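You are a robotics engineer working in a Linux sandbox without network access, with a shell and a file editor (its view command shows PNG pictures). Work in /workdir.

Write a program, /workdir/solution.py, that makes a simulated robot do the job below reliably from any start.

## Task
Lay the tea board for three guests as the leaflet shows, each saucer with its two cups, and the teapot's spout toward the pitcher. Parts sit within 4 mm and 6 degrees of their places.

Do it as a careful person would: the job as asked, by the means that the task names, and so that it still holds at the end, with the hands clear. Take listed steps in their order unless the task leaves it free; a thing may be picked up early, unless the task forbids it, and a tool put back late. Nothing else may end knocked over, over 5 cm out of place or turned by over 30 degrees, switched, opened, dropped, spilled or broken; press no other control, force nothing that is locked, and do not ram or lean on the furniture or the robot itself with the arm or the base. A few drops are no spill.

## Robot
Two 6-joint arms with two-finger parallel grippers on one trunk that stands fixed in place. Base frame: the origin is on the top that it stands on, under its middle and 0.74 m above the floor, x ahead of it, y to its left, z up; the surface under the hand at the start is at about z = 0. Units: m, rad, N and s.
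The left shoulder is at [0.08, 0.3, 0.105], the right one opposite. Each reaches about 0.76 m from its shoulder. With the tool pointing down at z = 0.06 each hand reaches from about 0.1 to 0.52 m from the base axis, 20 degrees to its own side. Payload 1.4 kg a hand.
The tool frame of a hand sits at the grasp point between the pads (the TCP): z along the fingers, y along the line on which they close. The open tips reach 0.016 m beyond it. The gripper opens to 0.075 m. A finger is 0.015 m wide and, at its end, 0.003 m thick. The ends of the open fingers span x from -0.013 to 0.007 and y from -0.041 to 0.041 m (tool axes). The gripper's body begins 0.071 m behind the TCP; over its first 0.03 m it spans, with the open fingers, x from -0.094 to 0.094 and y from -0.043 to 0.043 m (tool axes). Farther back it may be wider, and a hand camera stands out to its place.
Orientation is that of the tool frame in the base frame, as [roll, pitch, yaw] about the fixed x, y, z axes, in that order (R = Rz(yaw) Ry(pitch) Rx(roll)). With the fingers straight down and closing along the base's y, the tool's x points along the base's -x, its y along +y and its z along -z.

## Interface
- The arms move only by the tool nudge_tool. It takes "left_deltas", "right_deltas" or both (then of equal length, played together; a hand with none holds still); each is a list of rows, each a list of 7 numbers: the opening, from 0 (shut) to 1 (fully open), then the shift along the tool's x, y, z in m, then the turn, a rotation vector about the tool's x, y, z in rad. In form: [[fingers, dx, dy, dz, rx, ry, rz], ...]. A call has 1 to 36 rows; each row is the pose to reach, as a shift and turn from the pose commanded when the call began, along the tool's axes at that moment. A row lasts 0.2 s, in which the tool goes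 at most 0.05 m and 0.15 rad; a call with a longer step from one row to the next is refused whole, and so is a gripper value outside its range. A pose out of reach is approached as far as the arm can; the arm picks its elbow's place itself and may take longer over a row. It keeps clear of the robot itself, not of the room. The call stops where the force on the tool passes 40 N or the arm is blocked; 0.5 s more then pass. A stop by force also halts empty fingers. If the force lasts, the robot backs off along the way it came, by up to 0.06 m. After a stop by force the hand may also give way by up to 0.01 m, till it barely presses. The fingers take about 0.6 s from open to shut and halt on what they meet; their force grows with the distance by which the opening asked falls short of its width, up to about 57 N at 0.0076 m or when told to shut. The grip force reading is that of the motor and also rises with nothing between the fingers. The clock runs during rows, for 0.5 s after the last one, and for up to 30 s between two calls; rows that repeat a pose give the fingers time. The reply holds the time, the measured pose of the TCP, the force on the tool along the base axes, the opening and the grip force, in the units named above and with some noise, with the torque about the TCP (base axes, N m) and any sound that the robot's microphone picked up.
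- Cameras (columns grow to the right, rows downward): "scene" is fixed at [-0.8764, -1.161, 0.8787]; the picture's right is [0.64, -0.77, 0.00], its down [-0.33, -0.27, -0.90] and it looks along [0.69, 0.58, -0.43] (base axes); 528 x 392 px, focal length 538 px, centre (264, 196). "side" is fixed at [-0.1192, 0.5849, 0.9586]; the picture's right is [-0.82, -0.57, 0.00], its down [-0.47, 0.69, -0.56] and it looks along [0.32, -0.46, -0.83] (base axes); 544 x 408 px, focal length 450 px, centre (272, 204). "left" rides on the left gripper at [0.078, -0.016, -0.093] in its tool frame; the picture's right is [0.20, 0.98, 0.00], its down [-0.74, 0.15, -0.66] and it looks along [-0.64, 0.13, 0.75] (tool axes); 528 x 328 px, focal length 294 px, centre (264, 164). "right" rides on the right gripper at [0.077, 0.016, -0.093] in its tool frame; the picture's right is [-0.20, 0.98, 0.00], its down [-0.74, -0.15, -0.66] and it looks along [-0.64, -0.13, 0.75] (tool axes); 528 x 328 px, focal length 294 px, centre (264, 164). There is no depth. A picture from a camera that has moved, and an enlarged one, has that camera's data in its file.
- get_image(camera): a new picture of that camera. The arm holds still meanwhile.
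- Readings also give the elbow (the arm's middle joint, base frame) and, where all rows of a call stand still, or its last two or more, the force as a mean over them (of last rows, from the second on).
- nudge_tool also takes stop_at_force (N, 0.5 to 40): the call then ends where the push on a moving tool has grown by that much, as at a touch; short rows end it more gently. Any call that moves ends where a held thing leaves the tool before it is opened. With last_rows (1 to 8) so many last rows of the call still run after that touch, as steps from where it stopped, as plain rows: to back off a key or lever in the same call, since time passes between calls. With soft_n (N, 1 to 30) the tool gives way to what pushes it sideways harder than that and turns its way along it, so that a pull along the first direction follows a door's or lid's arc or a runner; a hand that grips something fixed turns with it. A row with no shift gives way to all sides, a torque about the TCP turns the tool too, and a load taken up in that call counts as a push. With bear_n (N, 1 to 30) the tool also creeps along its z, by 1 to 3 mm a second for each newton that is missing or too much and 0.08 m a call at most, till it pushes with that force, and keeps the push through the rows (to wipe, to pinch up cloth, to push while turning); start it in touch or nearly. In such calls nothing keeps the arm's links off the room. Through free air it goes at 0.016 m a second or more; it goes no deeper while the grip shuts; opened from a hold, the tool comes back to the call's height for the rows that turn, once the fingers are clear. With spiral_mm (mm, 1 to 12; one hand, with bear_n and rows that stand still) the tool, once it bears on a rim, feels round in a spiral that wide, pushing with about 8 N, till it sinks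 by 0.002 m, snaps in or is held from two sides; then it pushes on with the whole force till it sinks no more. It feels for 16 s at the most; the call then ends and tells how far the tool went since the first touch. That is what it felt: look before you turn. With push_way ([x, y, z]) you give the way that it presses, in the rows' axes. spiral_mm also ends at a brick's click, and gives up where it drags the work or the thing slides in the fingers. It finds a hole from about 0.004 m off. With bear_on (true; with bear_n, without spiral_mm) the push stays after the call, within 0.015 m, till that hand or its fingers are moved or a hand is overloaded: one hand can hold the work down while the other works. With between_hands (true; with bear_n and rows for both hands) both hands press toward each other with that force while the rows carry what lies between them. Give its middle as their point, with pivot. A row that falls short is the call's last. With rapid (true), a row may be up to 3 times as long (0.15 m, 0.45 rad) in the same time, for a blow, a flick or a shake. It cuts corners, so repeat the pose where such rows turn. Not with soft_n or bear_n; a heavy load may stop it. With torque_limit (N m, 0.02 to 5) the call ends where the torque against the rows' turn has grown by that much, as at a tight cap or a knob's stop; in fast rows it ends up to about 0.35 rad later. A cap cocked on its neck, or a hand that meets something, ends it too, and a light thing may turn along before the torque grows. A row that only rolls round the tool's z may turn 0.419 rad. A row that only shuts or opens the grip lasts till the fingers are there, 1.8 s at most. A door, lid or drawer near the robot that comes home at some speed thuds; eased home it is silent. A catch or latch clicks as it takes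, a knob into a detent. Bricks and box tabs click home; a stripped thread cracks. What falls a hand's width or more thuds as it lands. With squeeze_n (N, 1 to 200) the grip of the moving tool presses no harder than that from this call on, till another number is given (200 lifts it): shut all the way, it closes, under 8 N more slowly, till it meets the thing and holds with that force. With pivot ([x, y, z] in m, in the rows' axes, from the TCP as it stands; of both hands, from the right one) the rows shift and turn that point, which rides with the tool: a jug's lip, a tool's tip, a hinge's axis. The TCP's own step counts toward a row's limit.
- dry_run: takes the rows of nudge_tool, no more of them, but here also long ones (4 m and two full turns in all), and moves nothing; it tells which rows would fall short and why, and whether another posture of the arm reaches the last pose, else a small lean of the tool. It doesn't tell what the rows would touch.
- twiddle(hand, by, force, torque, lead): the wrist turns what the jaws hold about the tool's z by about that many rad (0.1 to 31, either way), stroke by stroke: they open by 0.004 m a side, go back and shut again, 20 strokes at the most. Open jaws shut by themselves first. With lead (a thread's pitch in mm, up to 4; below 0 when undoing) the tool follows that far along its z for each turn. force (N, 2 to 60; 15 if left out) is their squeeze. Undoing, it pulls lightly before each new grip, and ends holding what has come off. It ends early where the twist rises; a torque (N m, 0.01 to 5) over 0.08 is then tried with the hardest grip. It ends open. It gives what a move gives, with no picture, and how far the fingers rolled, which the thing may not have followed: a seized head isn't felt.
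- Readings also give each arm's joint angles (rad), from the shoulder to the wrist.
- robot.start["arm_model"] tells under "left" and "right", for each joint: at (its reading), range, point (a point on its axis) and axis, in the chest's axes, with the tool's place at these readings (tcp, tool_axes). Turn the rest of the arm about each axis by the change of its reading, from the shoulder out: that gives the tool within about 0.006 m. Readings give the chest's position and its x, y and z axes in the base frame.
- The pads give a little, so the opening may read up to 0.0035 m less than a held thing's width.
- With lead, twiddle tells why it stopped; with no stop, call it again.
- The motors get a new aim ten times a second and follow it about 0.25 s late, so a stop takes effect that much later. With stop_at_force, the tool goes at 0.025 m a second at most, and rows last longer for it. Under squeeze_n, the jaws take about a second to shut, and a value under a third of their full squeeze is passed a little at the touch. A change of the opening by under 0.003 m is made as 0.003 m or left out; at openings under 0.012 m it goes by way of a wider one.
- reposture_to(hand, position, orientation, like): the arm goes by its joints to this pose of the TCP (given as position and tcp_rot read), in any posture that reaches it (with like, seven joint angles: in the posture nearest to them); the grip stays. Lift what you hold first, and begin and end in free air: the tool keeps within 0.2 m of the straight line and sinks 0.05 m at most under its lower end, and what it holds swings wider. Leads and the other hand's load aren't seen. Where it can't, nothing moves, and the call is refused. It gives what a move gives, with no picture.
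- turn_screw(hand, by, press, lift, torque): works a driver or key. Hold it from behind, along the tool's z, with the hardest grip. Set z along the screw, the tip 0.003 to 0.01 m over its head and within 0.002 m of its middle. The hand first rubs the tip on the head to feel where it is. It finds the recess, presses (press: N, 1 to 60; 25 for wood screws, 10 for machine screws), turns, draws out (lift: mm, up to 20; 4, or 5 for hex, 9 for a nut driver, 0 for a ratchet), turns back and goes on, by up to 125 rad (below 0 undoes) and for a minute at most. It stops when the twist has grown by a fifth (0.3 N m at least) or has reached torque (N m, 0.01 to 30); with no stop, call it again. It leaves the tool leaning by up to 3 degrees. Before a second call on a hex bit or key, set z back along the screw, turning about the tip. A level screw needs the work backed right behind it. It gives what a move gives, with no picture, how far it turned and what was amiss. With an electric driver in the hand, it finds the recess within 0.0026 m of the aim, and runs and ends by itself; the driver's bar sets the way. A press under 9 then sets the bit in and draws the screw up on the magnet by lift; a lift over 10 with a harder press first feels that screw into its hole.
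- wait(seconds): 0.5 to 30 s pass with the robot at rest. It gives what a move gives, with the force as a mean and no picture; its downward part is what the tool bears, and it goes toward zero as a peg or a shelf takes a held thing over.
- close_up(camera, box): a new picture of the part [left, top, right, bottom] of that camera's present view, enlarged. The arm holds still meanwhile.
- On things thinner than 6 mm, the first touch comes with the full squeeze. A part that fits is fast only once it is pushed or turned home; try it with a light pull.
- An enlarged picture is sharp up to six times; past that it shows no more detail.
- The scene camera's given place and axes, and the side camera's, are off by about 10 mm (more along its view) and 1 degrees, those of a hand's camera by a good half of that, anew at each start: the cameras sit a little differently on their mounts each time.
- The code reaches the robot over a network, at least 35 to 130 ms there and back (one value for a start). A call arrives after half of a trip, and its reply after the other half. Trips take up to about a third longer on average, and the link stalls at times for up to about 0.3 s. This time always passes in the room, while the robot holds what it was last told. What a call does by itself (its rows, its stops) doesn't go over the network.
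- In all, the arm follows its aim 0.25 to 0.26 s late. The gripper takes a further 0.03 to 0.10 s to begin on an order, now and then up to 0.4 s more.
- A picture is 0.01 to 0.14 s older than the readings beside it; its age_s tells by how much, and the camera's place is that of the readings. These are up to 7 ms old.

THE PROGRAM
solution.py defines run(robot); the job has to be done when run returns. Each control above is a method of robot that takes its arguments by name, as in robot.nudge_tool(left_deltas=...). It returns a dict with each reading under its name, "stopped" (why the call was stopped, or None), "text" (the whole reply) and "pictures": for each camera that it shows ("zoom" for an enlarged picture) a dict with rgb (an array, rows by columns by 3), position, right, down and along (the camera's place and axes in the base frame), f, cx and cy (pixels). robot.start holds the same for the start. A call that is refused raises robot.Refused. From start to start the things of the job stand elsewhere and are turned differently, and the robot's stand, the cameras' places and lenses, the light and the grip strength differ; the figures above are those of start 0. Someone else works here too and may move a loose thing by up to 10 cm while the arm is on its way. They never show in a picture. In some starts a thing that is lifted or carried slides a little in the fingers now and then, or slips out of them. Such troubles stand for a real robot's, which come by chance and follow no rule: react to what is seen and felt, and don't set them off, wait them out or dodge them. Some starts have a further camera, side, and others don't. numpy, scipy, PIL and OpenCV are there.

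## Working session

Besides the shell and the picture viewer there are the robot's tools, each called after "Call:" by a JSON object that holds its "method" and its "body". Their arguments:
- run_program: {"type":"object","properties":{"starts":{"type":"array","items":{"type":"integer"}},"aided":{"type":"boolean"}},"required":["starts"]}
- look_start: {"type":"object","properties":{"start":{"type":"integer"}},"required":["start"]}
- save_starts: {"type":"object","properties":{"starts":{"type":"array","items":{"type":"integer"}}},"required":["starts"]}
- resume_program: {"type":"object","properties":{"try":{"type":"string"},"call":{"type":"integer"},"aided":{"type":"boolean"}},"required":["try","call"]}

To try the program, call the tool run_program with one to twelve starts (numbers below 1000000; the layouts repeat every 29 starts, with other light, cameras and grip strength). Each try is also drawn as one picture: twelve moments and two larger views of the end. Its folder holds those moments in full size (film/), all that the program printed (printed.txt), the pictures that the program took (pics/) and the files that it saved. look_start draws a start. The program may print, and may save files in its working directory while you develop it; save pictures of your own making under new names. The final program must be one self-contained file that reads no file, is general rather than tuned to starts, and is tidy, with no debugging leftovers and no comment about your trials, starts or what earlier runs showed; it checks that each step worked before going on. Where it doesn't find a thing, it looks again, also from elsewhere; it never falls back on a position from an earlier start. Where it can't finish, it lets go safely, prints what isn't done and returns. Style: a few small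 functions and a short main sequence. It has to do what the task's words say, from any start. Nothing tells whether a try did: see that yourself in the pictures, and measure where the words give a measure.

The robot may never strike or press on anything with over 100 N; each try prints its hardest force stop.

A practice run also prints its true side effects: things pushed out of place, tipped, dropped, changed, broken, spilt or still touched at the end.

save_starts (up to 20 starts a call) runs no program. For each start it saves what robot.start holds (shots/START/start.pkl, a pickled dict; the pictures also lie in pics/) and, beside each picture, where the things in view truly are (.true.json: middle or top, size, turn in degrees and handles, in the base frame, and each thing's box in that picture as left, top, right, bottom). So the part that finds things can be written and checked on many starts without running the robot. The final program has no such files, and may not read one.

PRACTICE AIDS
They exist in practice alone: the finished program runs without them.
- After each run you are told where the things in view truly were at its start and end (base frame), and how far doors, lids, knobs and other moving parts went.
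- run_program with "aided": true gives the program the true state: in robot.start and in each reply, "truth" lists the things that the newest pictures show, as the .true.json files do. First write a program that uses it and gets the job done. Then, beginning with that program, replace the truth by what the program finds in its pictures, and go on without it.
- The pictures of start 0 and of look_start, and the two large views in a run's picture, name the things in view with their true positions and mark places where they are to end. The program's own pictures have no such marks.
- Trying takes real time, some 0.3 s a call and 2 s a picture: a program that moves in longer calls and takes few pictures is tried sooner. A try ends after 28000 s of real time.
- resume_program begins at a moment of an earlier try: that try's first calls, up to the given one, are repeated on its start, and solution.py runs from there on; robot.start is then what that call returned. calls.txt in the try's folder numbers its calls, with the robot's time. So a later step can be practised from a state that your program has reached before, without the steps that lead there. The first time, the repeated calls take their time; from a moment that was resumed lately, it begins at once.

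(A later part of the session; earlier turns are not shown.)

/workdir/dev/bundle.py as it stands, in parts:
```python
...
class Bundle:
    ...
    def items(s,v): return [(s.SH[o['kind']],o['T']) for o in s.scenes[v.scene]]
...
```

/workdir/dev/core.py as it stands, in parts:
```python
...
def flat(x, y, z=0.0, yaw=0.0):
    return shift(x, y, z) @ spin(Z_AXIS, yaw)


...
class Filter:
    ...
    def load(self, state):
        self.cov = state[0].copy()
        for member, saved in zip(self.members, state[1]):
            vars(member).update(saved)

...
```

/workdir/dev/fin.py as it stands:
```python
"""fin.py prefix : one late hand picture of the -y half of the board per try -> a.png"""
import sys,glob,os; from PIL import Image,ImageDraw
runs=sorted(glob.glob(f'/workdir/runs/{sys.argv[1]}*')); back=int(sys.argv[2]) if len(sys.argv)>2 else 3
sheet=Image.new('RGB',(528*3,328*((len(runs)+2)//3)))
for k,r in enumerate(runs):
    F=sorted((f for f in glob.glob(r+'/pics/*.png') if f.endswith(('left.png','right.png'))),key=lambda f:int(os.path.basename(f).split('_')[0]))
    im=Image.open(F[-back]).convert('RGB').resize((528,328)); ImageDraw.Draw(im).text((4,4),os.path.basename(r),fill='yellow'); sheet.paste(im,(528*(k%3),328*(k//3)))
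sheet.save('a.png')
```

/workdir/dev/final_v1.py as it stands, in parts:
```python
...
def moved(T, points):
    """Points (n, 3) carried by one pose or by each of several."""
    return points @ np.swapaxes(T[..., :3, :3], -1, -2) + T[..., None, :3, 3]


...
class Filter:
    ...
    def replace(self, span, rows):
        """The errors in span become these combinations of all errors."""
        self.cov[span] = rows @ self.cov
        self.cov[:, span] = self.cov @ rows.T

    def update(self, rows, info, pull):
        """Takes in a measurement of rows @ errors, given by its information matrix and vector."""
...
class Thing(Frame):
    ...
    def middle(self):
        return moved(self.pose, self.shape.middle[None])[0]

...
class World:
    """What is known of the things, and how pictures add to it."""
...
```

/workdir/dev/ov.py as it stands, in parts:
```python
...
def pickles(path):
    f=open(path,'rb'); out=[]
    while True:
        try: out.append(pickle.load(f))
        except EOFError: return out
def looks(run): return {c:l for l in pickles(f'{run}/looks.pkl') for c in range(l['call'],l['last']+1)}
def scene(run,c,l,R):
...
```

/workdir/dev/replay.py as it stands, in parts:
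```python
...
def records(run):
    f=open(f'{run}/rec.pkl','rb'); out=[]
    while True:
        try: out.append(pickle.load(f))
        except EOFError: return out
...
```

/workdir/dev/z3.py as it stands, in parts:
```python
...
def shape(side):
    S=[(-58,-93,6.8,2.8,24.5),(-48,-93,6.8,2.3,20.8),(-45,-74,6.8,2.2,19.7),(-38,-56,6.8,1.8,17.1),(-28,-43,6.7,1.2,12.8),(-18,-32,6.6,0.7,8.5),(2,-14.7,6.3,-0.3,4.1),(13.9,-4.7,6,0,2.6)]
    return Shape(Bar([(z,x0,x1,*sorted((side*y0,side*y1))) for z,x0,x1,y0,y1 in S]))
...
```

Call:
{"method": "run_program", "body": {"starts": [110,111,112,113,114,115,116,117,118,119]}}

```text
start 110: the program ran to its end; ended at 934 s after 705 calls; force stops 0; side effects: none; picture: runs/036_start110/film.png
truly, at the start (base frame, m): drip pan middle [0.424, -0.322, 0.015], turned 12.0 degrees; bamboo grate middle [0.289, -0.084, 0.009], turned -81.0 degrees; clay teapot middle [0.458, -0.086, 0.031], turned -83.0 degrees; teapot infuser middle [0.239, -0.249, 0.024], turned -124.0 degrees; clay lid middle [0.343, -0.229, 0.016], turned -20.0 degrees; sharing pitcher middle [0.545, -0.015, 0.033], turned -90.0 degrees; copper strainer middle [0.642, -0.147, 0.01], turned 171.0 degrees; tool block middle [0.15, -0.1, 0.025], turned 3.0 degrees; bamboo scoop middle [0.541, 0.279, 0.006], turned -9.0 degrees; pot brush middle [0.568, 0.106, 0.006], turned -179.0 degrees; green oblong saucer middle [0.27, 0.477, 0.008], turned 72.0 degrees; green tasting cup middle [0.315, 0.701, 0.015], turned 101.0 degrees; green aroma cup middle [0.579, 0.398, 0.025], turned 94.0 degrees; white oblong saucer middle [0.404, 0.455, 0.008], turned -87.0 degrees; white tasting cup middle [0.647, 0.59, 0.015], turned 20.0 degrees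; white aroma cup middle [0.437, 0.608, 0.025], turned -164.0 degrees
truly, at the end (base frame, m): drip pan middle [0.417, 0.225, 0.023], turned 90.0 degrees; bamboo grate middle [0.417, 0.225, 0.041], turned -90.0 degrees; clay teapot middle [0.418, 0.222, 0.076], turned -91.0 degrees; teapot infuser middle [0.418, 0.224, 0.092], turned -36.0 degrees; clay lid middle [0.418, 0.223, 0.125], turned -21.0 degrees; sharing pitcher middle [0.418, 0.082, 0.053], turned -90.0 degrees; copper strainer middle [0.419, 0.082, 0.089], turned -135.0 degrees; tool block middle [0.417, 0.34, 0.039], turned 88.0 degrees; bamboo scoop middle [0.436, 0.34, 0.093], turned -92.0 degrees; pot brush middle [0.4, 0.341, 0.089], turned -92.0 degrees; green oblong saucer middle [0.315, 0.314, 0.029], turned -90.0 degrees; green tasting cup middle [0.315, 0.291, 0.046], turned -80.0 degrees; green aroma cup middle [0.316, 0.341, 0.056], turned 95.0 degrees; white oblong saucer middle [0.316, 0.2, 0.029], turned -90.0 degrees; white tasting cup middle [0.315, 0.178, 0.046], turned -72.0 degrees; white aroma cup middle [0.315, 0.228, 0.056], turned 166.0 degrees
The tea board is laid.

start 111: the program ran to its end; ended at 964 s after 679 calls; force stops 0; side effects: none; picture: runs/036_start111/film.png
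truly, at the start (base frame, m): drip pan middle [0.271, -0.249, 0.015], turned 83.0 degrees; bamboo grate middle [0.27, -0.087, 0.009], turned -90.0 degrees; clay teapot middle [0.414, -0.307, 0.031], turned 165.0 degrees; teapot infuser middle [0.442, -0.1, 0.024], turned -5.0 degrees; clay lid middle [0.359, -0.085, 0.016], turned -37.0 degrees; sharing pitcher middle [0.524, -0.012, 0.033], turned -92.0 degrees; copper strainer middle [0.61, -0.268, 0.01], turned 112.0 degrees; tool block middle [0.155, -0.021, 0.025], turned -73.0 degrees; bamboo scoop middle [0.562, 0.281, 0.006], turned 0.0 degrees; pot brush middle [0.534, 0.12, 0.006], turned -167.0 degrees; green oblong saucer middle [0.407, 0.471, 0.008], turned -160.0 degrees; green tasting cup middle [0.509, 0.479, 0.015], turned -86.0 degrees; green aroma cup middle [0.457, 0.555, 0.025], turned 109.0 degrees; white oblong saucer middle [0.115, 0.586, 0.008], turned 84.0 degrees; white tasting cup middle [0.132, 0.415, 0.015], turned 79.0 degrees; white aroma cup middle [0.447, 0.647, 0.025], turned 170.0 degrees
truly, at the end (base frame, m): drip pan middle [0.417, 0.226, 0.023], turned 90.0 degrees; bamboo grate middle [0.418, 0.227, 0.041], turned -90.0 degrees; clay teapot middle [0.418, 0.226, 0.076], turned -91.0 degrees; teapot infuser middle [0.418, 0.227, 0.092], turned 53.0 degrees; clay lid middle [0.419, 0.228, 0.125], turned 21.0 degrees; sharing pitcher middle [0.416, 0.082, 0.053], turned -90.0 degrees; copper strainer middle [0.416, 0.081, 0.089], turned 172.0 degrees; tool block middle [0.418, 0.34, 0.039], turned -90.0 degrees; bamboo scoop middle [0.436, 0.34, 0.093], turned -90.0 degrees; pot brush middle [0.4, 0.34, 0.089], turned -90.0 degrees; green oblong saucer middle [0.316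, 0.313, 0.029], turned -90.0 degrees; green tasting cup middle [0.316, 0.292, 0.046], turned -177.0 degrees; green aroma cup middle [0.316, 0.34, 0.056], turned 78.0 degrees; white oblong saucer middle [0.315, 0.201, 0.029], turned -89.0 degrees; white tasting cup middle [0.317, 0.18, 0.046], turned -101.0 degrees; white aroma cup middle [0.315, 0.228, 0.056], turned 111.0 degrees
The tea board is laid.

start 112: the program ran to its end; ended at 952 s after 686 calls; force stops 0; side effects: none; picture: runs/036_start112/film.png
truly, at the start (base frame, m): drip pan middle [0.229, -0.46, 0.015], turned -57.0 degrees; bamboo grate middle [0.336, -0.414, 0.009], turned -86.0 degrees; clay teapot middle [0.465, -0.417, 0.031], turned -80.0 degrees; teapot infuser middle [0.476, -0.538, 0.024], turned -171.0 degrees; clay lid middle [0.157, -0.583, 0.016], turned 89.0 degrees; sharing pitcher middle [0.585, -0.352, 0.033], turned 148.0 degrees; copper strainer middle [0.685, -0.417, 0.01], turned -65.0 degrees; tool block middle [0.14, -0.145, 0.025], turned 136.0 degrees; bamboo scoop middle [0.534, 0.005, 0.006], turned 17.0 degrees; pot brush middle [0.547, -0.213, 0.006], turned 165.0 degrees; green oblong saucer middle [0.084, 0.144, 0.008], turned 17.0 degrees; green tasting cup middle [0.603, 0.304, 0.015], turned 138.0 degrees; green aroma cup middle [0.428, 0.167, 0.025], turned -44.0 degrees; white oblong saucer middle [0.356, 0.238, 0.008], turned 172.0 degrees; white tasting cup middle [0.199, 0.052, 0.015], turned 127.0 degrees; white aroma cup middle [0.52, 0.112, 0.025], turned 132.0 degrees
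truly, at the end (base frame, m): drip pan middle [0.417, -0.076, 0.023], turned 90.0 degrees; bamboo grate middle [0.418, -0.076, 0.041], turned 90.0 degrees; clay teapot middle [0.419, -0.079, 0.076], turned -90.0 degrees; teapot infuser middle [0.419, -0.076, 0.092], turned -113.0 degrees; clay lid middle [0.419, -0.077, 0.125], turned 178.0 degrees; sharing pitcher middle [0.416, -0.218, 0.053], turned -90.0 degrees; copper strainer middle [0.416, -0.218, 0.089], turned -33.0 degrees; tool block middle [0.417, 0.04, 0.039], turned -92.0 degrees; bamboo scoop middle [0.435, 0.04, 0.093], turned -92.0 degrees; pot brush middle [0.398, 0.041, 0.089], turned -92.0 degrees; green oblong saucer middle [0.315, 0.014, 0.029], turned -90.0 degrees; green tasting cup middle [0.315, -0.009, 0.046], turned 48.0 degrees; green aroma cup middle [0.314, 0.041, 0.056], turned -103.0 degrees; white oblong saucer middle [0.314, -0.099, 0.029], turned -90.0 degrees; white tasting cup middle [0.315, -0.122, 0.046], turned -143.0 degrees; white aroma cup middle [0.315, -0.073, 0.056], turned 71.0 degrees
The tea board is laid.

start 113: the program ran to its end; ended at 1112 s after 793 calls; force stops 0; side effects: none; picture: runs/036_start113/film.png
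truly, at the start (base frame, m): drip pan middle [0.277, -0.184, 0.015], turned -92.0 degrees; bamboo grate middle [0.382, -0.17, 0.009], turned -100.0 degrees; clay teapot middle [0.482, -0.219, 0.031], turned -94.0 degrees; teapot infuser middle [0.217, -0.31, 0.024], turned -69.0 degrees; clay lid middle [0.337, -0.304, 0.016], turned -20.0 degrees; copper strainer middle [0.506, -0.389, 0.01], turned 39.0 degrees; tool block middle [0.344, -0.446, 0.025], turned -45.0 degrees; bamboo scoop middle [0.529, 0.188, 0.006], turned 8.0 degrees; pot brush middle [0.547, 0.028, 0.006], turned -162.0 degrees; green oblong saucer middle [0.358, 0.523, 0.008], turned -37.0 degrees; green tasting cup middle [0.518, 0.405, 0.015], turned 74.0 degrees; green aroma cup middle [0.633, 0.358, 0.025], turned 37.0 degrees; white oblong saucer middle [0.233, 0.401, 0.008], turned 113.0 degrees; white tasting cup middle [0.472, 0.511, 0.015], turned 77.0 degrees; white aroma cup middle [0.52, 0.307, 0.025], turned 49.0 degrees; blue oblong saucer middle [0.19, 0.1, 0.008], turned 68.0 degrees
truly, at the end (base frame, m): drip pan middle [0.416, 0.125, 0.023], turned -90.0 degrees; bamboo grate middle [0.417, 0.126, 0.041], turned -90.0 degrees; clay teapot middle [0.417, 0.125, 0.076], turned -90.0 degrees; teapot infuser middle [0.417, 0.127, 0.092], turned -14.0 degrees; clay lid middle [0.417, 0.128, 0.125], turned 40.0 degrees; sharing pitcher middle [0.416, -0.018, 0.053], turned -90.0 degrees; copper strainer middle [0.415, -0.018, 0.089], turned 98.0 degrees; tool block middle [0.417, 0.24, 0.039], turned -92.0 degrees; bamboo scoop middle [0.436, 0.24, 0.093], turned -92.0 degrees; pot brush middle [0.4, 0.241, 0.089], turned -92.0 degrees; green oblong saucer middle [0.315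, 0.214, 0.029], turned -90.0 degrees; green tasting cup middle [0.316, 0.192, 0.046], turned -18.0 degrees; green aroma cup middle [0.317, 0.241, 0.056], turned 6.0 degrees; white oblong saucer middle [0.315, 0.1, 0.029], turned -91.0 degrees; white tasting cup middle [0.315, 0.078, 0.046], turned -17.0 degrees; white aroma cup middle [0.317, 0.128, 0.056], turned 17.0 degrees
The tea board is laid.

start 114: the program ran to its end; ended at 910 s after 723 calls; force stops 0; side effects: none; picture: runs/036_start114/film.png
truly, at the start (base frame, m): drip pan middle [0.127, -0.064, 0.015], turned 61.0 degrees; bamboo grate middle [0.324, -0.277, 0.009], turned -80.0 degrees; clay teapot middle [0.468, -0.291, 0.031], turned -83.0 degrees; teapot infuser middle [0.48, -0.471, 0.024], turned -16.0 degrees; clay lid middle [0.366, -0.458, 0.016], turned 141.0 degrees; sharing pitcher middle [0.608, -0.253, 0.033], turned -178.0 degrees; copper strainer middle [0.606, -0.352, 0.01], turned 0.0 degrees; tool block middle [0.236, -0.375, 0.025], turned 88.0 degrees; bamboo scoop middle [0.509, 0.129, 0.006], turned 4.0 degrees; pot brush middle [0.513, -0.117, 0.006], turned 179.0 degrees; green oblong saucer middle [0.436, 0.27, 0.008], turned 98.0 degrees; green tasting cup middle [0.528, 0.301, 0.015], turned 174.0 degrees; green aroma cup middle [0.421, 0.48, 0.025], turned -83.0 degrees; white oblong saucer middle [0.564, 0.426, 0.008], turned -85.0 degrees; white tasting cup middle [0.175, 0.162, 0.015], turned 39.0 degrees; white aroma cup middle [0.629, 0.304, 0.025], turned -58.0 degrees
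truly, at the end (base frame, m): drip pan middle [0.417, 0.025, 0.023], turned 89.0 degrees; bamboo grate middle [0.418, 0.025, 0.041], turned 89.0 degrees; clay teapot middle [0.419, 0.023, 0.076], turned -90.0 degrees; teapot infuser middle [0.42, 0.025, 0.092], turned 71.0 degrees; clay lid middle [0.42, 0.025, 0.125], turned -130.0 degrees; sharing pitcher middle [0.417, -0.118, 0.053], turned -89.0 degrees; copper strainer middle [0.418, -0.118, 0.089], turned 31.0 degrees; tool block middle [0.417, 0.141, 0.039], turned 90.0 degrees; bamboo scoop middle [0.435, 0.14, 0.093], turned -90.0 degrees; pot brush middle [0.399, 0.141, 0.089], turned -90.0 degrees; green oblong saucer middle [0.315, 0.113, 0.029], turned -91.0 degrees; green tasting cup middle [0.315, 0.09, 0.046], turned 83.0 degrees; green aroma cup middle [0.316, 0.141, 0.056], turned -143.0 degrees; white oblong saucer middle [0.315, -0.001, 0.029], turned -90.0 degrees; white tasting cup middle [0.315, -0.023, 0.046], turned 38.0 degrees; white aroma cup middle [0.316, 0.026, 0.056], turned -118.0 degrees
The tea board is laid.

start 115: the program ran to its end; ended at 918 s after 693 calls; force stops 0; side effects: none; picture: runs/036_start115/film.png
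truly, at the start (base frame, m): drip pan middle [0.134, 0.019, 0.015], turned -173.0 degrees; bamboo grate middle [0.435, -0.403, 0.009], turned 71.0 degrees; clay teapot middle [0.229, -0.321, 0.031], turned -30.0 degrees; teapot infuser middle [0.19, -0.122, 0.024], turned -56.0 degrees; clay lid middle [0.579, -0.292, 0.016], turned -7.0 degrees; sharing pitcher middle [0.439, -0.195, 0.033], turned -117.0 degrees; copper strainer middle [0.612, -0.164, 0.01], turned 19.0 degrees; tool block middle [0.068, -0.09, 0.025], turned 113.0 degrees; bamboo scoop middle [0.514, 0.146, 0.006], turned -6.0 degrees; pot brush middle [0.513, -0.03, 0.006], turned 176.0 degrees; green oblong saucer middle [0.154, 0.416, 0.008], turned -98.0 degrees; green tasting cup middle [0.554, 0.345, 0.015], turned 78.0 degrees; green aroma cup middle [0.042, 0.462, 0.025], turned 99.0 degrees; white oblong saucer middle [0.447, 0.331, 0.008], turned -12.0 degrees; white tasting cup middle [0.313, 0.576, 0.015], turned 123.0 degrees; white aroma cup middle [0.348, 0.425, 0.025], turned 175.0 degrees
truly, at the end (base frame, m): drip pan middle [0.416, 0.125, 0.023], turned -90.0 degrees; bamboo grate middle [0.416, 0.125, 0.041], turned 90.0 degrees; clay teapot middle [0.416, 0.123, 0.076], turned -88.0 degrees; teapot infuser middle [0.416, 0.126, 0.092], turned -86.0 degrees; clay lid middle [0.417, 0.126, 0.125], turned 24.0 degrees; sharing pitcher middle [0.418, -0.018, 0.053], turned -90.0 degrees; copper strainer middle [0.417, -0.019, 0.089], turned 23.0 degrees; tool block middle [0.416, 0.24, 0.039], turned -90.0 degrees; bamboo scoop middle [0.434, 0.24, 0.093], turned -90.0 degrees; pot brush middle [0.399, 0.241, 0.089], turned -90.0 degrees; green oblong saucer middle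 [0.316, 0.212, 0.029], turned -91.0 degrees; green tasting cup middle [0.316, 0.19, 0.046], turned -15.0 degrees; green aroma cup middle [0.317, 0.238, 0.056], turned -22.0 degrees; white oblong saucer middle [0.316, 0.101, 0.029], turned -90.0 degrees; white tasting cup middle [0.317, 0.079, 0.046], turned -26.0 degrees; white aroma cup middle [0.315, 0.128, 0.056], turned 115.0 degrees
The tea board is laid.

start 116: the program ran to its end; ended at 907 s after 667 calls; force stops 0; side effects: none; picture: runs/036_start116/film.png
truly, at the start (base frame, m): drip pan middle [0.109, -0.139, 0.015], turned -58.0 degrees; bamboo grate middle [0.347, -0.286, 0.009], turned -87.0 degrees; clay teapot middle [0.453, -0.303, 0.031], turned -87.0 degrees; teapot infuser middle [0.221, -0.316, 0.024], turned -46.0 degrees; clay lid middle [0.455, -0.476, 0.016], turned 39.0 degrees; sharing pitcher middle [0.631, -0.267, 0.033], turned 41.0 degrees; copper strainer middle [0.569, -0.358, 0.01], turned -78.0 degrees; tool block middle [0.226, -0.484, 0.025], turned -129.0 degrees; bamboo scoop middle [0.541, 0.027, 0.006], turned -14.0 degrees; pot brush middle [0.541, -0.134, 0.006], turned -160.0 degrees; green oblong saucer middle [0.193, 0.207, 0.008], turned -120.0 degrees; green tasting cup middle [0.611, 0.285, 0.015], turned 112.0 degrees; green aroma cup middle [0.387, 0.404, 0.025], turned -120.0 degrees; white oblong saucer middle [0.518, 0.293, 0.008], turned 106.0 degrees; white tasting cup middle [0.369, 0.326, 0.015], turned 76.0 degrees; white aroma cup middle [0.624, 0.404, 0.025], turned 13.0 degrees
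truly, at the end (base frame, m): drip pan middle [0.417, 0.025, 0.023], turned -89.0 degrees; bamboo grate middle [0.418, 0.025, 0.041], turned 91.0 degrees; clay teapot middle [0.419, 0.023, 0.076], turned -90.0 degrees; teapot infuser middle [0.419, 0.024, 0.092], turned 45.0 degrees; clay lid middle [0.419, 0.023, 0.125], turned 158.0 degrees; sharing pitcher middle [0.418, -0.118, 0.053], turned -90.0 degrees; copper strainer middle [0.419, -0.119, 0.089], turned -48.0 degrees; tool block middle [0.417, 0.14, 0.039], turned -90.0 degrees; bamboo scoop middle [0.435, 0.14, 0.093], turned -90.0 degrees; pot brush middle [0.4, 0.14, 0.089], turned -90.0 degrees; green oblong saucer middle [0.316, 0.113, 0.029], turned -90.0 degrees; green tasting cup middle [0.316, 0.091, 0.046], turned 20.0 degrees; green aroma cup middle [0.317, 0.14, 0.056], turned 179.0 degrees; white oblong saucer middle [0.316, 0.0, 0.029], turned -90.0 degrees; white tasting cup middle [0.316, -0.023, 0.046], turned -15.0 degrees; white aroma cup middle [0.317, 0.026, 0.056], turned -49.0 degrees
The tea board is laid.

start 117: the program ran to its end; ended at 894 s after 665 calls; force stops 0; side effects: none; picture: runs/036_start117/film.png
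truly, at the start (base frame, m): drip pan middle [0.219, -0.392, 0.015], turned 138.0 degrees; bamboo grate middle [0.353, -0.359, 0.009], turned -86.0 degrees; clay teapot middle [0.458, -0.374, 0.031], turned -83.0 degrees; teapot infuser middle [0.333, -0.596, 0.024], turned -152.0 degrees; clay lid middle [0.518, -0.562, 0.016], turned -24.0 degrees; sharing pitcher middle [0.341, -0.498, 0.033], turned -101.0 degrees; copper strainer middle [0.598, -0.469, 0.01], turned -58.0 degrees; tool block middle [0.249, -0.499, 0.025], turned 107.0 degrees; bamboo scoop middle [0.521, -0.011, 0.006], turned 4.0 degrees; pot brush middle [0.517, -0.195, 0.006], turned -178.0 degrees; green oblong saucer middle [0.195, -0.047, 0.008], turned -10.0 degrees; green tasting cup middle [0.199, 0.12, 0.015], turned 102.0 degrees; green aroma cup middle [0.494, 0.291, 0.025], turned -70.0 degrees; white oblong saucer middle [0.105, 0.109, 0.008], turned 60.0 degrees; white tasting cup middle [0.377, 0.189, 0.015], turned 27.0 degrees; white aroma cup middle [0.674, 0.226, 0.025], turned -50.0 degrees
truly, at the end (base frame, m): drip pan middle [0.418, -0.076, 0.023], turned -90.0 degrees; bamboo grate middle [0.418, -0.076, 0.041], turned -90.0 degrees; clay teapot middle [0.418, -0.078, 0.076], turned -91.0 degrees; teapot infuser middle [0.419, -0.077, 0.092], turned -93.0 degrees; clay lid middle [0.419, -0.077, 0.125], turned 35.0 degrees; sharing pitcher middle [0.418, -0.218, 0.053], turned -91.0 degrees; copper strainer middle [0.418, -0.219, 0.089], turned -29.0 degrees; tool block middle [0.416, 0.04, 0.039], turned 89.0 degrees; bamboo scoop middle [0.435, 0.04, 0.093], turned -91.0 degrees; pot brush middle [0.399, 0.041, 0.089], turned -91.0 degrees; green oblong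 saucer middle [0.315, 0.013, 0.029], turned -90.0 degrees; green tasting cup middle [0.315, -0.01, 0.046], turned 101.0 degrees; green aroma cup middle [0.315, 0.039, 0.056], turned -131.0 degrees; white oblong saucer middle [0.316, -0.1, 0.029], turned -90.0 degrees; white tasting cup middle [0.316, -0.123, 0.046], turned -62.0 degrees; white aroma cup middle [0.315, -0.074, 0.056], turned -141.0 degrees
The tea board is laid.

start 118: the program ran to its end; ended at 1068 s after 753 calls; force stops 0; side effects: none; picture: runs/036_start118/film.png
truly, at the start (base frame, m): drip pan middle [0.144, -0.135, 0.015], turned -8.0 degrees; bamboo grate middle [0.369, -0.164, 0.009], turned -94.0 degrees; clay teapot middle [0.463, -0.182, 0.031], turned -82.0 degrees; teapot infuser middle [0.669, -0.2, 0.024], turned -128.0 degrees; clay lid middle [0.23, -0.399, 0.016], turned -66.0 degrees; sharing pitcher middle [0.553, -0.124, 0.033], turned -79.0 degrees; copper strainer middle [0.411, -0.334, 0.01], turned -142.0 degrees; tool block middle [0.268, -0.226, 0.025], turned -41.0 degrees; bamboo scoop middle [0.542, 0.17, 0.006], turned -2.0 degrees; pot brush middle [0.542, 0.017, 0.006], turned 170.0 degrees; green oblong saucer middle [0.176, 0.178, 0.008], turned 112.0 degrees; green tasting cup middle [0.457, 0.386, 0.015], turned -27.0 degrees; green aroma cup middle [0.38, 0.399, 0.025], turned 38.0 degrees; white oblong saucer middle [0.117, 0.425, 0.008], turned 7.0 degrees; white tasting cup middle [0.322, 0.487, 0.015], turned 143.0 degrees; white aroma cup middle [0.279, 0.392, 0.025], turned -84.0 degrees
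truly, at the end (base frame, m): drip pan middle [0.417, 0.126, 0.023], turned -89.0 degrees; bamboo grate middle [0.418, 0.126, 0.041], turned -89.0 degrees; clay teapot middle [0.419, 0.124, 0.076], turned -89.0 degrees; teapot infuser middle [0.42, 0.127, 0.092], turned -66.0 degrees; clay lid middle [0.421, 0.127, 0.125], turned -7.0 degrees; sharing pitcher middle [0.418, -0.018, 0.053], turned -89.0 degrees; copper strainer middle [0.418, -0.018, 0.089], turned -83.0 degrees; tool block middle [0.417, 0.24, 0.039], turned 89.0 degrees; bamboo scoop middle [0.435, 0.24, 0.093], turned -88.0 degrees; pot brush middle [0.399, 0.241, 0.089], turned -91.0 degrees; green oblong saucer middle [0.315, 0.212, 0.029], turned -90.0 degrees; green tasting cup middle [0.314, 0.19, 0.046], turned -118.0 degrees; green aroma cup middle [0.316, 0.238, 0.056], turned 6.0 degrees; white oblong saucer middle [0.314, 0.1, 0.029], turned -90.0 degrees; white tasting cup middle [0.315, 0.077, 0.046], turned -7.0 degrees; white aroma cup middle [0.314, 0.126, 0.056], turned -113.0 degrees
The tea board is laid.

start 119: the program ran to its end; ended at 1057 s after 752 calls; force stops 0; side effects: none; picture: runs/036_start119/film.png
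truly, at the start (base frame, m): drip pan middle [0.108, 0.137, 0.015], turned -9.0 degrees; bamboo grate middle [0.531, -0.181, 0.009], turned 136.0 degrees; clay teapot middle [0.383, 0.012, 0.031], turned 5.0 degrees; teapot infuser middle [0.369, -0.2, 0.024], turned -72.0 degrees; clay lid middle [0.247, -0.064, 0.016], turned -76.0 degrees; sharing pitcher middle [0.54, 0.051, 0.033], turned 165.0 degrees; copper strainer middle [0.574, -0.06, 0.01], turned -67.0 degrees; tool block middle [0.164, 0.258, 0.025], turned 92.0 degrees; bamboo scoop middle [0.51, 0.421, 0.006], turned -5.0 degrees; pot brush middle [0.505, 0.223, 0.006], turned 180.0 degrees; green oblong saucer middle [0.341, 0.596, 0.008], turned 95.0 degrees; green tasting cup middle [0.472, 0.792, 0.015], turned -3.0 degrees; green aroma cup middle [0.201, 0.502, 0.025], turned -98.0 degrees; white oblong saucer middle [0.443, 0.546, 0.008], turned 77.0 degrees; white tasting cup middle [0.164, 0.405, 0.015], turned 90.0 degrees; white aroma cup middle [0.507, 0.635, 0.025], turned -106.0 degrees
truly, at the end (base frame, m): drip pan middle [0.417, 0.324, 0.023], turned -91.0 degrees; bamboo grate middle [0.418, 0.324, 0.041], turned 89.0 degrees; clay teapot middle [0.419, 0.322, 0.076], turned -91.0 degrees; teapot infuser middle [0.42, 0.324, 0.092], turned 17.0 degrees; clay lid middle [0.421, 0.324, 0.125], turned 104.0 degrees; sharing pitcher middle [0.418, 0.182, 0.053], turned -91.0 degrees; copper strainer middle [0.419, 0.182, 0.089], turned -38.0 degrees; tool block middle [0.418, 0.44, 0.039], turned 91.0 degrees; bamboo scoop middle [0.435, 0.441, 0.093], turned -89.0 degrees; pot brush middle [0.4, 0.44, 0.089], turned -89.0 degrees; green oblong saucer middle [0.314, 0.413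, 0.029], turned -90.0 degrees; green tasting cup middle [0.315, 0.392, 0.046], turned 26.0 degrees; green aroma cup middle [0.314, 0.441, 0.056], turned -127.0 degrees; white oblong saucer middle [0.316, 0.301, 0.029], turned -90.0 degrees; white tasting cup middle [0.317, 0.28, 0.046], turned -59.0 degrees; white aroma cup middle [0.317, 0.327, 0.056], turned -136.0 degrees
The tea board is laid.
```

```bash
cd /workdir/dev; export OMP_NUM_THREADS=1 OPENBLAS_NUM_THREADS=1; ls ../runs/036_start110 ../shots/0/pics 2>/dev/null | head -30; python fin.py 036_; cat > t27.py <<'E'
from ov import *
import glob
np.set_printoptions(precision=1,suppress=True,linewidth=200)
NAME={'drip pan':'pan','bamboo grate':'grate','clay teapot':'teapot','teapot infuser':'infuser','clay lid':'lid','sharing pitcher':'pitcher','copper strainer':'strainer','tool block':'block','bamboo scoop':'scoop','pot brush':'brush'}
name=lambda n:NAME.get(n,n.replace('oblong ',''))
W=World(); T=W.things; out={}
for run in sorted(glob.glob('/workdir/runs/'+sys.argv[1]+'*')):
    R=records(run); LL=pickles(run+'/looks.pkl')
    def truth(l):
        d={}
        for c in range(1,l['last']+1): d.update({name(t['name']):np.array(t['centre'][:2]) for t in R[c][2].get('truth',[])})
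        return d
    for n in ('grate','teapot','infuser','lid','strainer'):
        ks=[k for k,l in enumerate(LL) if l['load']==n]; row=[]
        for l in (LL[ks[-1]-1],LL[ks[-1]],LL[ks[-1]+1]):
            tr=truth(l); s=T[n].support.name; mid=lambda m,P:moved(P,T[m].shape.middle[None])[0,:2]
            off=mid(n,l['poses'][s]@T[n].seat)-mid(s,l['poses'][s])
            row+=[mid(n,l['poses'][n])-mid(s,l['poses'][s])-off,tr[n]-tr[s]-off]
        row.append(LL[ks[-1]]['hand'][:2,2]/1e3)
        out.setdefault(n,[]).append(np.array(row)*1e3)
print('est/true hovering, est/true down, est/true released, hand z')
for n,a in out.items():
    a=np.array(a); print(n,'mean',*a.mean(0)); print('      sd ',*a.std(0))
    if len(sys.argv)>2:
        for r in a: print('     ',*r)
E
python t27.py 035_
```

```text
../runs/036_start110:
calls.txt
film
film.png
pics
printed.txt
solution.py

../shots/0/pics:
000_left.json
000_left.png
000_left.true.json
000_right.json
000_right.png
000_right.true.json
000_scene.json
000_scene.png
000_scene.true.json
000_side.json
000_side.png
000_side.true.json
est/true hovering, est/true down, est/true released, hand z
grate mean [ 0.5 -0.1] [ 0.3 -0.2] [0.4 0.6] [0.1 0.1] [ 0.3 -0. ] [ 0.1 -0. ] [0.  0.1]
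      sd  [0.9 1.3] [1.1 1.6] [0.4 1.2] [0.7 0.7] [0.3 0.5] [0.7 0.6] [0.  0.3]
teapot mean [0.1 0.2] [ 0.3 -0.7] [ 0.8 -0.3] [ 0.6 -1.1] [ 0.8 -0.1] [ 0.8 -1. ] [0.3 0.1]
      sd  [1.  0.5] [1.2 0.4] [0.7 0.9] [0.6 0.8] [0.4 0.5] [0.3 0.5] [0.1 0.4]
infuser mean [ 0.1 -0. ] [-0.1  0.6] [ 0.6 -0.1] [0.3 0.7] [ 0.3 -0.1] [0.1 0.8] [0.3 0.2]
      sd  [1.2 1.5] [1.2 1.2] [0.5 0.5] [0.5 0.9] [0.5 0.3] [0.8 0.7] [0.2 0.3]
lid mean [-0.2 -0.6] [-0.5 -0.9] [ 0.6 -0.1] [ 0.1 -0.2] [ 0.3 -0.1] [-0.2 -0.1] [0.4 0.3]
      sd  [1.5 0.5] [1.6 0.5] [0.6 0.3] [0.7 0.7] [0.4 0.3] [0.8 0.6] [0.1 0.3]
strainer mean [-0.2 -0.1] [-0.3  2.5] [ 0.4 -0.4] [0.2 2.4] [ 0.3 -0.3] [0.1 2.4] [0.4 0.2]
      sd  [0.9 0.5] [1.  0.4] [0.5 0.4] [0.6 0.7] [0.4 0.4] [0.6 0.6] [0.1 0.2]
```

View /workdir/dev/a.png

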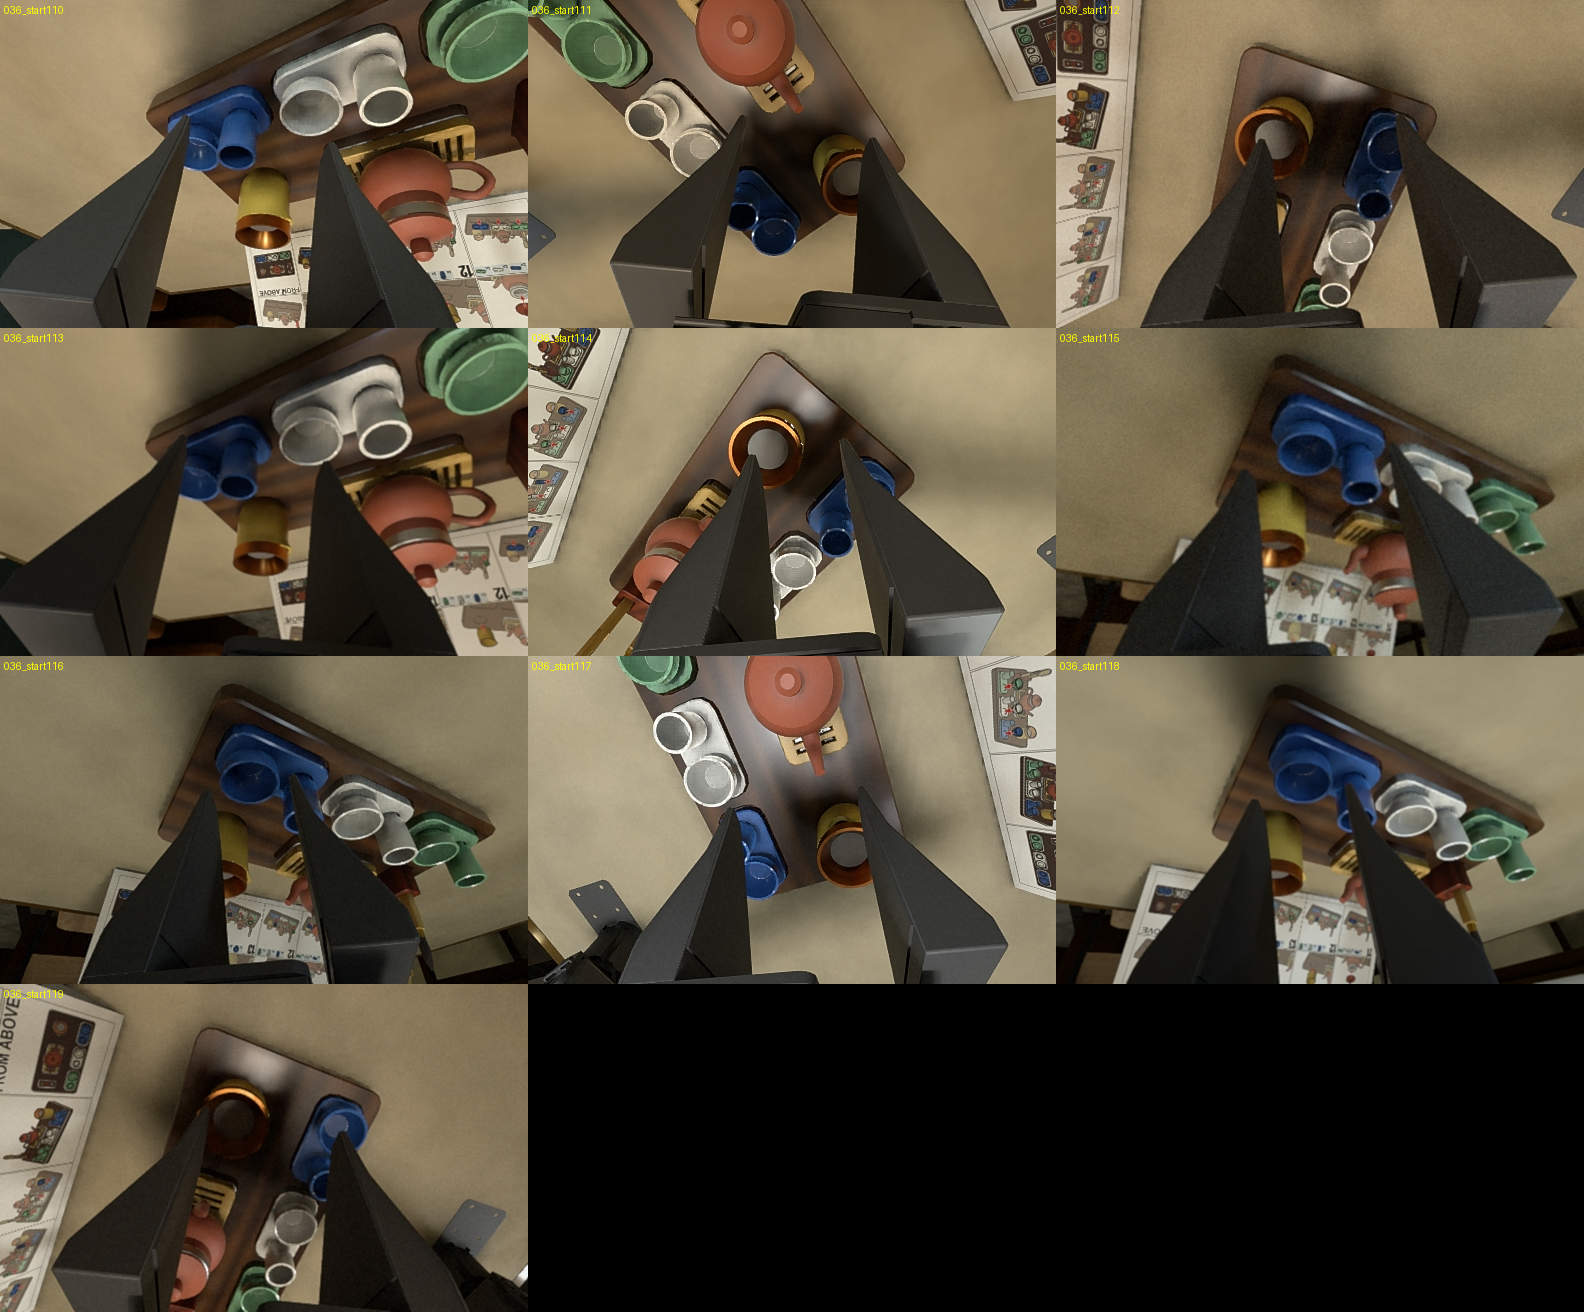

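```bash
cd /workdir/dev; export OMP_NUM_THREADS=1 OPENBLAS_NUM_THREADS=1; cat > t28.py <<'E'
from ov import *
for s in sys.argv[1:]:
    run='/workdir/runs/'+s; R=records(run); last={}; print(s); LL=pickles(run+'/looks.pkl')
    for c,r in enumerate(R):
        ch=[]
        for t in r[2].get('truth',[]):
            n=t['name'].split()[-1]
            if n in('pan','grate','teapot','infuser','lid') and abs(t['centre'][0]-R[-1][2].get('x',0.39))<0.035 and abs(t['centre'][2]*1e3-dict(pan=23,grate=41,teapot=76,infuser=92,lid=125)[n])<2.5:
                v=tuple(round(x*1e3) for x in t['centre'][:2])
                if last.get(n)!=v: ch.append(f'{n}{v}'); last[n]=v
        if ch: print('  ',c,[l['load'] for l in LL if l['call']<=c][-1:],*ch)
E
python t28.py 035_start107 035_start105 035_start100; python -c "
import json;print(json.load(open('/workdir/shots/0/pics/000_side.true.json')))" | cut -c1-900; cat ../start0/pics/000_side.json | cut -c1-600
```

```text
035_start107
   81 ['pan'] pan(416, 125)
   129 ['grate'] grate(416, 125)
   130 ['grate'] pan(417, 125) grate(417, 126)
   131 ['grate'] pan(417, 126) grate(418, 127)
   136 ['grate'] grate(417, 127)
   159 ['teapot'] grate(418, 126) teapot(418, 123)
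   160 ['teapot'] teapot(419, 124)
   161 ['teapot'] teapot(419, 125)
   165 ['teapot'] teapot(419, 124)
   191 ['infuser'] teapot(420, 125) infuser(421, 127)
   193 ['infuser'] teapot(420, 124)
   194 ['infuser'] infuser(420, 127)
   195 ['infuser'] teapot(419, 124)
   216 ['lid'] infuser(420, 126) lid(420, 126)
   217 ['lid'] infuser(420, 127) lid(420, 127)
   218 ['lid'] lid(421, 127)
035_start105
   79 ['pan'] pan(368, 75)
   120 ['grate'] pan(368, 76) grate(367, 75)
   121 ['grate'] grate(368, 76)
   146 ['teapot'] teapot(369, 74)
   147 ['teapot'] grate(369, 76) teapot(370, 74)
   149 ['teapot'] teapot(369, 74)
   153 ['teapot'] teapot(370, 74)
   181 ['infuser'] infuser(371, 77)
   207 ['lid'] infuser(371, 76)
   208 ['lid'] lid(372, 77)
   212 ['lid'] lid(371, 77)
035_start100
   100 ['pan'] pan(418, 224)
   104 ['pan'] pan(418, 225)
   130 ['grate'] grate(417, 224)
   158 ['teapot'] teapot(418, 222)
   159 ['teapot'] pan(418, 224) grate(418, 224) teapot(419, 221)
   189 ['infuser'] grate(419, 224) teapot(420, 221) infuser(421, 222)
   190 ['infuser'] teapot(421, 221)
   191 ['infuser'] teapot(420, 221) infuser(422, 223)
   192 ['infuser'] teapot(421, 221)
   196 ['infuser'] teapot(420, 222) infuser(419, 224)
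   220 ['lid'] infuser(420, 224)
   221 ['lid'] lid(421, 224)
   225 ['lid'] infuser(421, 224)
{'time_s': 0.0, 'things': [{'name': 'drip pan', 'centre': [0.109, -0.139, 0.015], 'size': [0.124, 0.058, 0.03], 'yaw': -58.0, 'tilt': 0, 'foot_top_z': [0.0, 0.03], 'box': [340, 152, 366, 196]}, {'name': 'bamboo grate', 'centre': [0.347, -0.286, 0.009], 'size': [0.124, 0.058, 0.018], 'yaw': -87.0, 'tilt': 0, 'foot_top_z': [0.0, 0.018], 'box': [288, 90, 323, 123]}, {'name': 'clay teapot', 'centre': [0.453, -0.303, 0.031], 'size': [0.137, 0.075, 0.061], 'yaw': -87.0, 'tilt': 0, 'foot_top_z': [0.0, 0.061], 'box': [267, 67, 291, 98]}, {'name': 'teapot infuser', 'centre': [0.221, -0.316, 0.024], 'size': [0.052, 0.052, 0.048], 'yaw': -46.0, 'tilt': 0, 'foot_top_z': [0.0, 0.048], 'box': [340, 102, 359, 125]}, {'name': 'clay lid', 'centre': [0.455, -0.476, 0.016], 'size': [0.052, 0.052, 0.032], 'yaw': 39.0, 'tilt': 0, 'foot_top_z': [0.0, 0.032], 'box': [301, 53, 316, 65]}, {'name': 'sharing pitch
{"position": [-0.1192, 0.5849, 0.9586], "right": [-0.8244, -0.566, 0.0], "down": [-0.4702, 0.685, -0.5565], "along": [0.315, -0.4588, -0.8308], "f": 449.5, "cx": 272.0, "cy": 204.0, "age_s": 0.046}
```

```bash
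cd /workdir/dev; export OMP_NUM_THREADS=1 OPENBLAS_NUM_THREADS=1; cat > t29.py <<'E'
from ov import *
import glob
np.set_printoptions(precision=1,suppress=True,linewidth=200,sign='+')
NAME={'drip pan':'pan','bamboo grate':'grate','clay teapot':'teapot','teapot infuser':'infuser','clay lid':'lid'}
W=World(); T=W.things; E={}
def nominal(n): return np.eye(4) if n=='board' else nominal(T[n].support.name)@T[n].seat
for run in sorted(glob.glob('/workdir/runs/'+sys.argv[1]+'*')):
    R=records(run); LL=pickles(run+'/looks.pkl'); line=[]
    def truth(l):
        d={}
        for c in range(1,l['last']+1): d.update({NAME.get(t['name']):np.array(t['centre'][:2]) for t in R[c][2].get('truth',[])})
        return d
    B=LL[-1]['poses']['board']; B0=flat(np.round((B[0,3]-.025)/.05)*.05+.025,np.round(B[1,3]/.05)*.05)
    for n in ('teapot','infuser','lid'):
        ks=[k for k,l in enumerate(LL) if l['load']==n]; mid=lambda P:moved(P,T[n].shape.middle[None])[0,:2]
        if not ks: continue
        for tag,l in (('down',LL[ks[-1]]),('free',LL[ks[-1]+1]),('end',LL[-1])):
            if n not in l['poses']: continue
            e=(mid(l['poses'][n])-mid(l['poses']['board']@nominal(n)))*1e3; t=(truth(l)[n]-mid(B0@nominal(n))+(0,0.001*(n=='teapot')))*1e3
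            E.setdefault((n,tag),[]).append([*e,*t])
            if n=='lid' or tag=='down': line.append(f'{n[0]}{tag[0]}{e}{t.round()}')
    print(run[-3:],*line)
for k,a in E.items(): a=np.array(a); print(k,'mean est',a[:,:2].mean(0),'true',a[:,2:].mean(0),'rms true',np.sqrt((a[:,2:]**2).mean(0)),'rms err',np.sqrt(((a[:,:2]-a[:,2:])**2).mean(0)),'max true',np.hypot(*a[:,2:].T).max().round(1))
E
python t29.py 035_
```

```text
100 td[+1.7 -2. ][+2. -2.] id[+4.6 -1.9][+5. -2.] ld[+3.9 -1.4][+4. -1.] lf[+3.7 -1.1][+4. -1.] le[+4.  -1.2][+4. -1.]
101 td[+1.4 -1.2][+2. -1.] id[+1.6 -1.8][+2. -2.] ld[+2.4 -2.3][+3. -2.] lf[+2.2 -2.4][+2. -2.] le[+2.3 -2.3][+2. -2.]
102 td[+1.8 +0.9][+2. +0.] id[+3.1 +0.1][+3. +1.] ld[+3.7 +0.1][+4. +0.] lf[+3.8 -0.3][+4. +0.] le[+3.9 -0.3][+4. +0.]
103 td[-0.3 -0.8][-0. +0.] id[+1.6 +0.8][+2. +2.] ld[+2.5 +0.6][+3. +1.] lf[+2.5 +0.6][+3. +1.] le[+2.3 +1.1][+3. +1.]
104 td[+1.9 -0.1][+2. +0.] id[+2.  -0.7][+2. +0.] ld[+2.5 -0.6][+3. -1.] lf[+3.  -0.5][+3. +0.] le[+2.8 -0.6][+3. +0.]
105 td[+2.2 +0.5][+2. +1.] id[+3.3 +1.8][+4. +2.] ld[+4.4 +1.5][+5. +2.] lf[+4.  +1.2][+4. +2.] le[+4.1 +1.6][+4. +2.]
106 td[+0.4 -3.2][+1. -3.] id[+1.6 -3.8][+2. -4.] ld[+0.5 -3.2][-0. -3.] lf[+0.6 -3.1][-0. -3.] le[+0.3 -3.2][-0. -3.]
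107 td[+2.  +1.6][+2. +2.] id[+3.3 +1.5][+3. +2.] ld[+3.7 +1.8][+4. +2.] lf[+3.4 +1.6][+4. +2.] le[+3.6 +1.9][+4. +2.]
108 td[+0.9 -2.3][+1. -3.] id[+1.8 -2.9][+2. -3.] ld[+3.6 -3.1][+4. -3.] lf[+2.8 -2.8][+3. -3.] le[+3.3 -2.8][+3. -3.]
109 td[+1.2 -0.5][+1. +0.] id[+1.4 +0.8][+1. +1.] ld[+0.8 +0.7][+1. +1.] lf[+0.8 +0.7][+1. +1.] le[+1.1 +1. ][+1. +1.]
('teapot', 'down') mean est [+1.3 -0.7] true [+1.5 -0.3] rms true [+1.6 +1.6] rms err [+0.3 +0.7] max true 3.1
('teapot', 'free') mean est [+1.4 -0.5] true [+1.8 -0.2] rms true [+1.9 +1.4] rms err [+0.5 +0.5] max true 3.3
('teapot', 'end') mean est [+1.6 -0.1] true [+2.  +0.1] rms true [+2.1 +1.5] rms err [+0.6 +0.4] max true 3.3
('infuser', 'down') mean est [+2.4 -0.6] true [+2.6 -0.3] rms true [+2.8 +2.2] rms err [+0.4 +0.6] max true 5.4
('infuser', 'free') mean est [+2.  -0.5] true [+2.1 -0.1] rms true [+2.3 +1.9] rms err [+0.4 +0.7] max true 4.5
('infuser', 'end') mean est [+2.4 -0.4] true [+2.8 -0.2] rms true [+2.9 +1.9] rms err [+0.5 +0.4] max true 4.2
('lid', 'down') mean est [+2.8 -0.6] true [+3.1 -0.4] rms true [+3.4 +1.8] rms err [+0.4 +0.3] max true 5.4
('lid', 'free') mean est [+2.7 -0.6] true [+2.8 -0.3] rms true [+3.1 +1.8] rms err [+0.3 +0.4] max true 4.5
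('lid', 'end') mean est [+2.8 -0.5] true [+2.8 -0.3] rms true [+3.1 +1.8] rms err [+0.3 +0.3] max true 4.5
```

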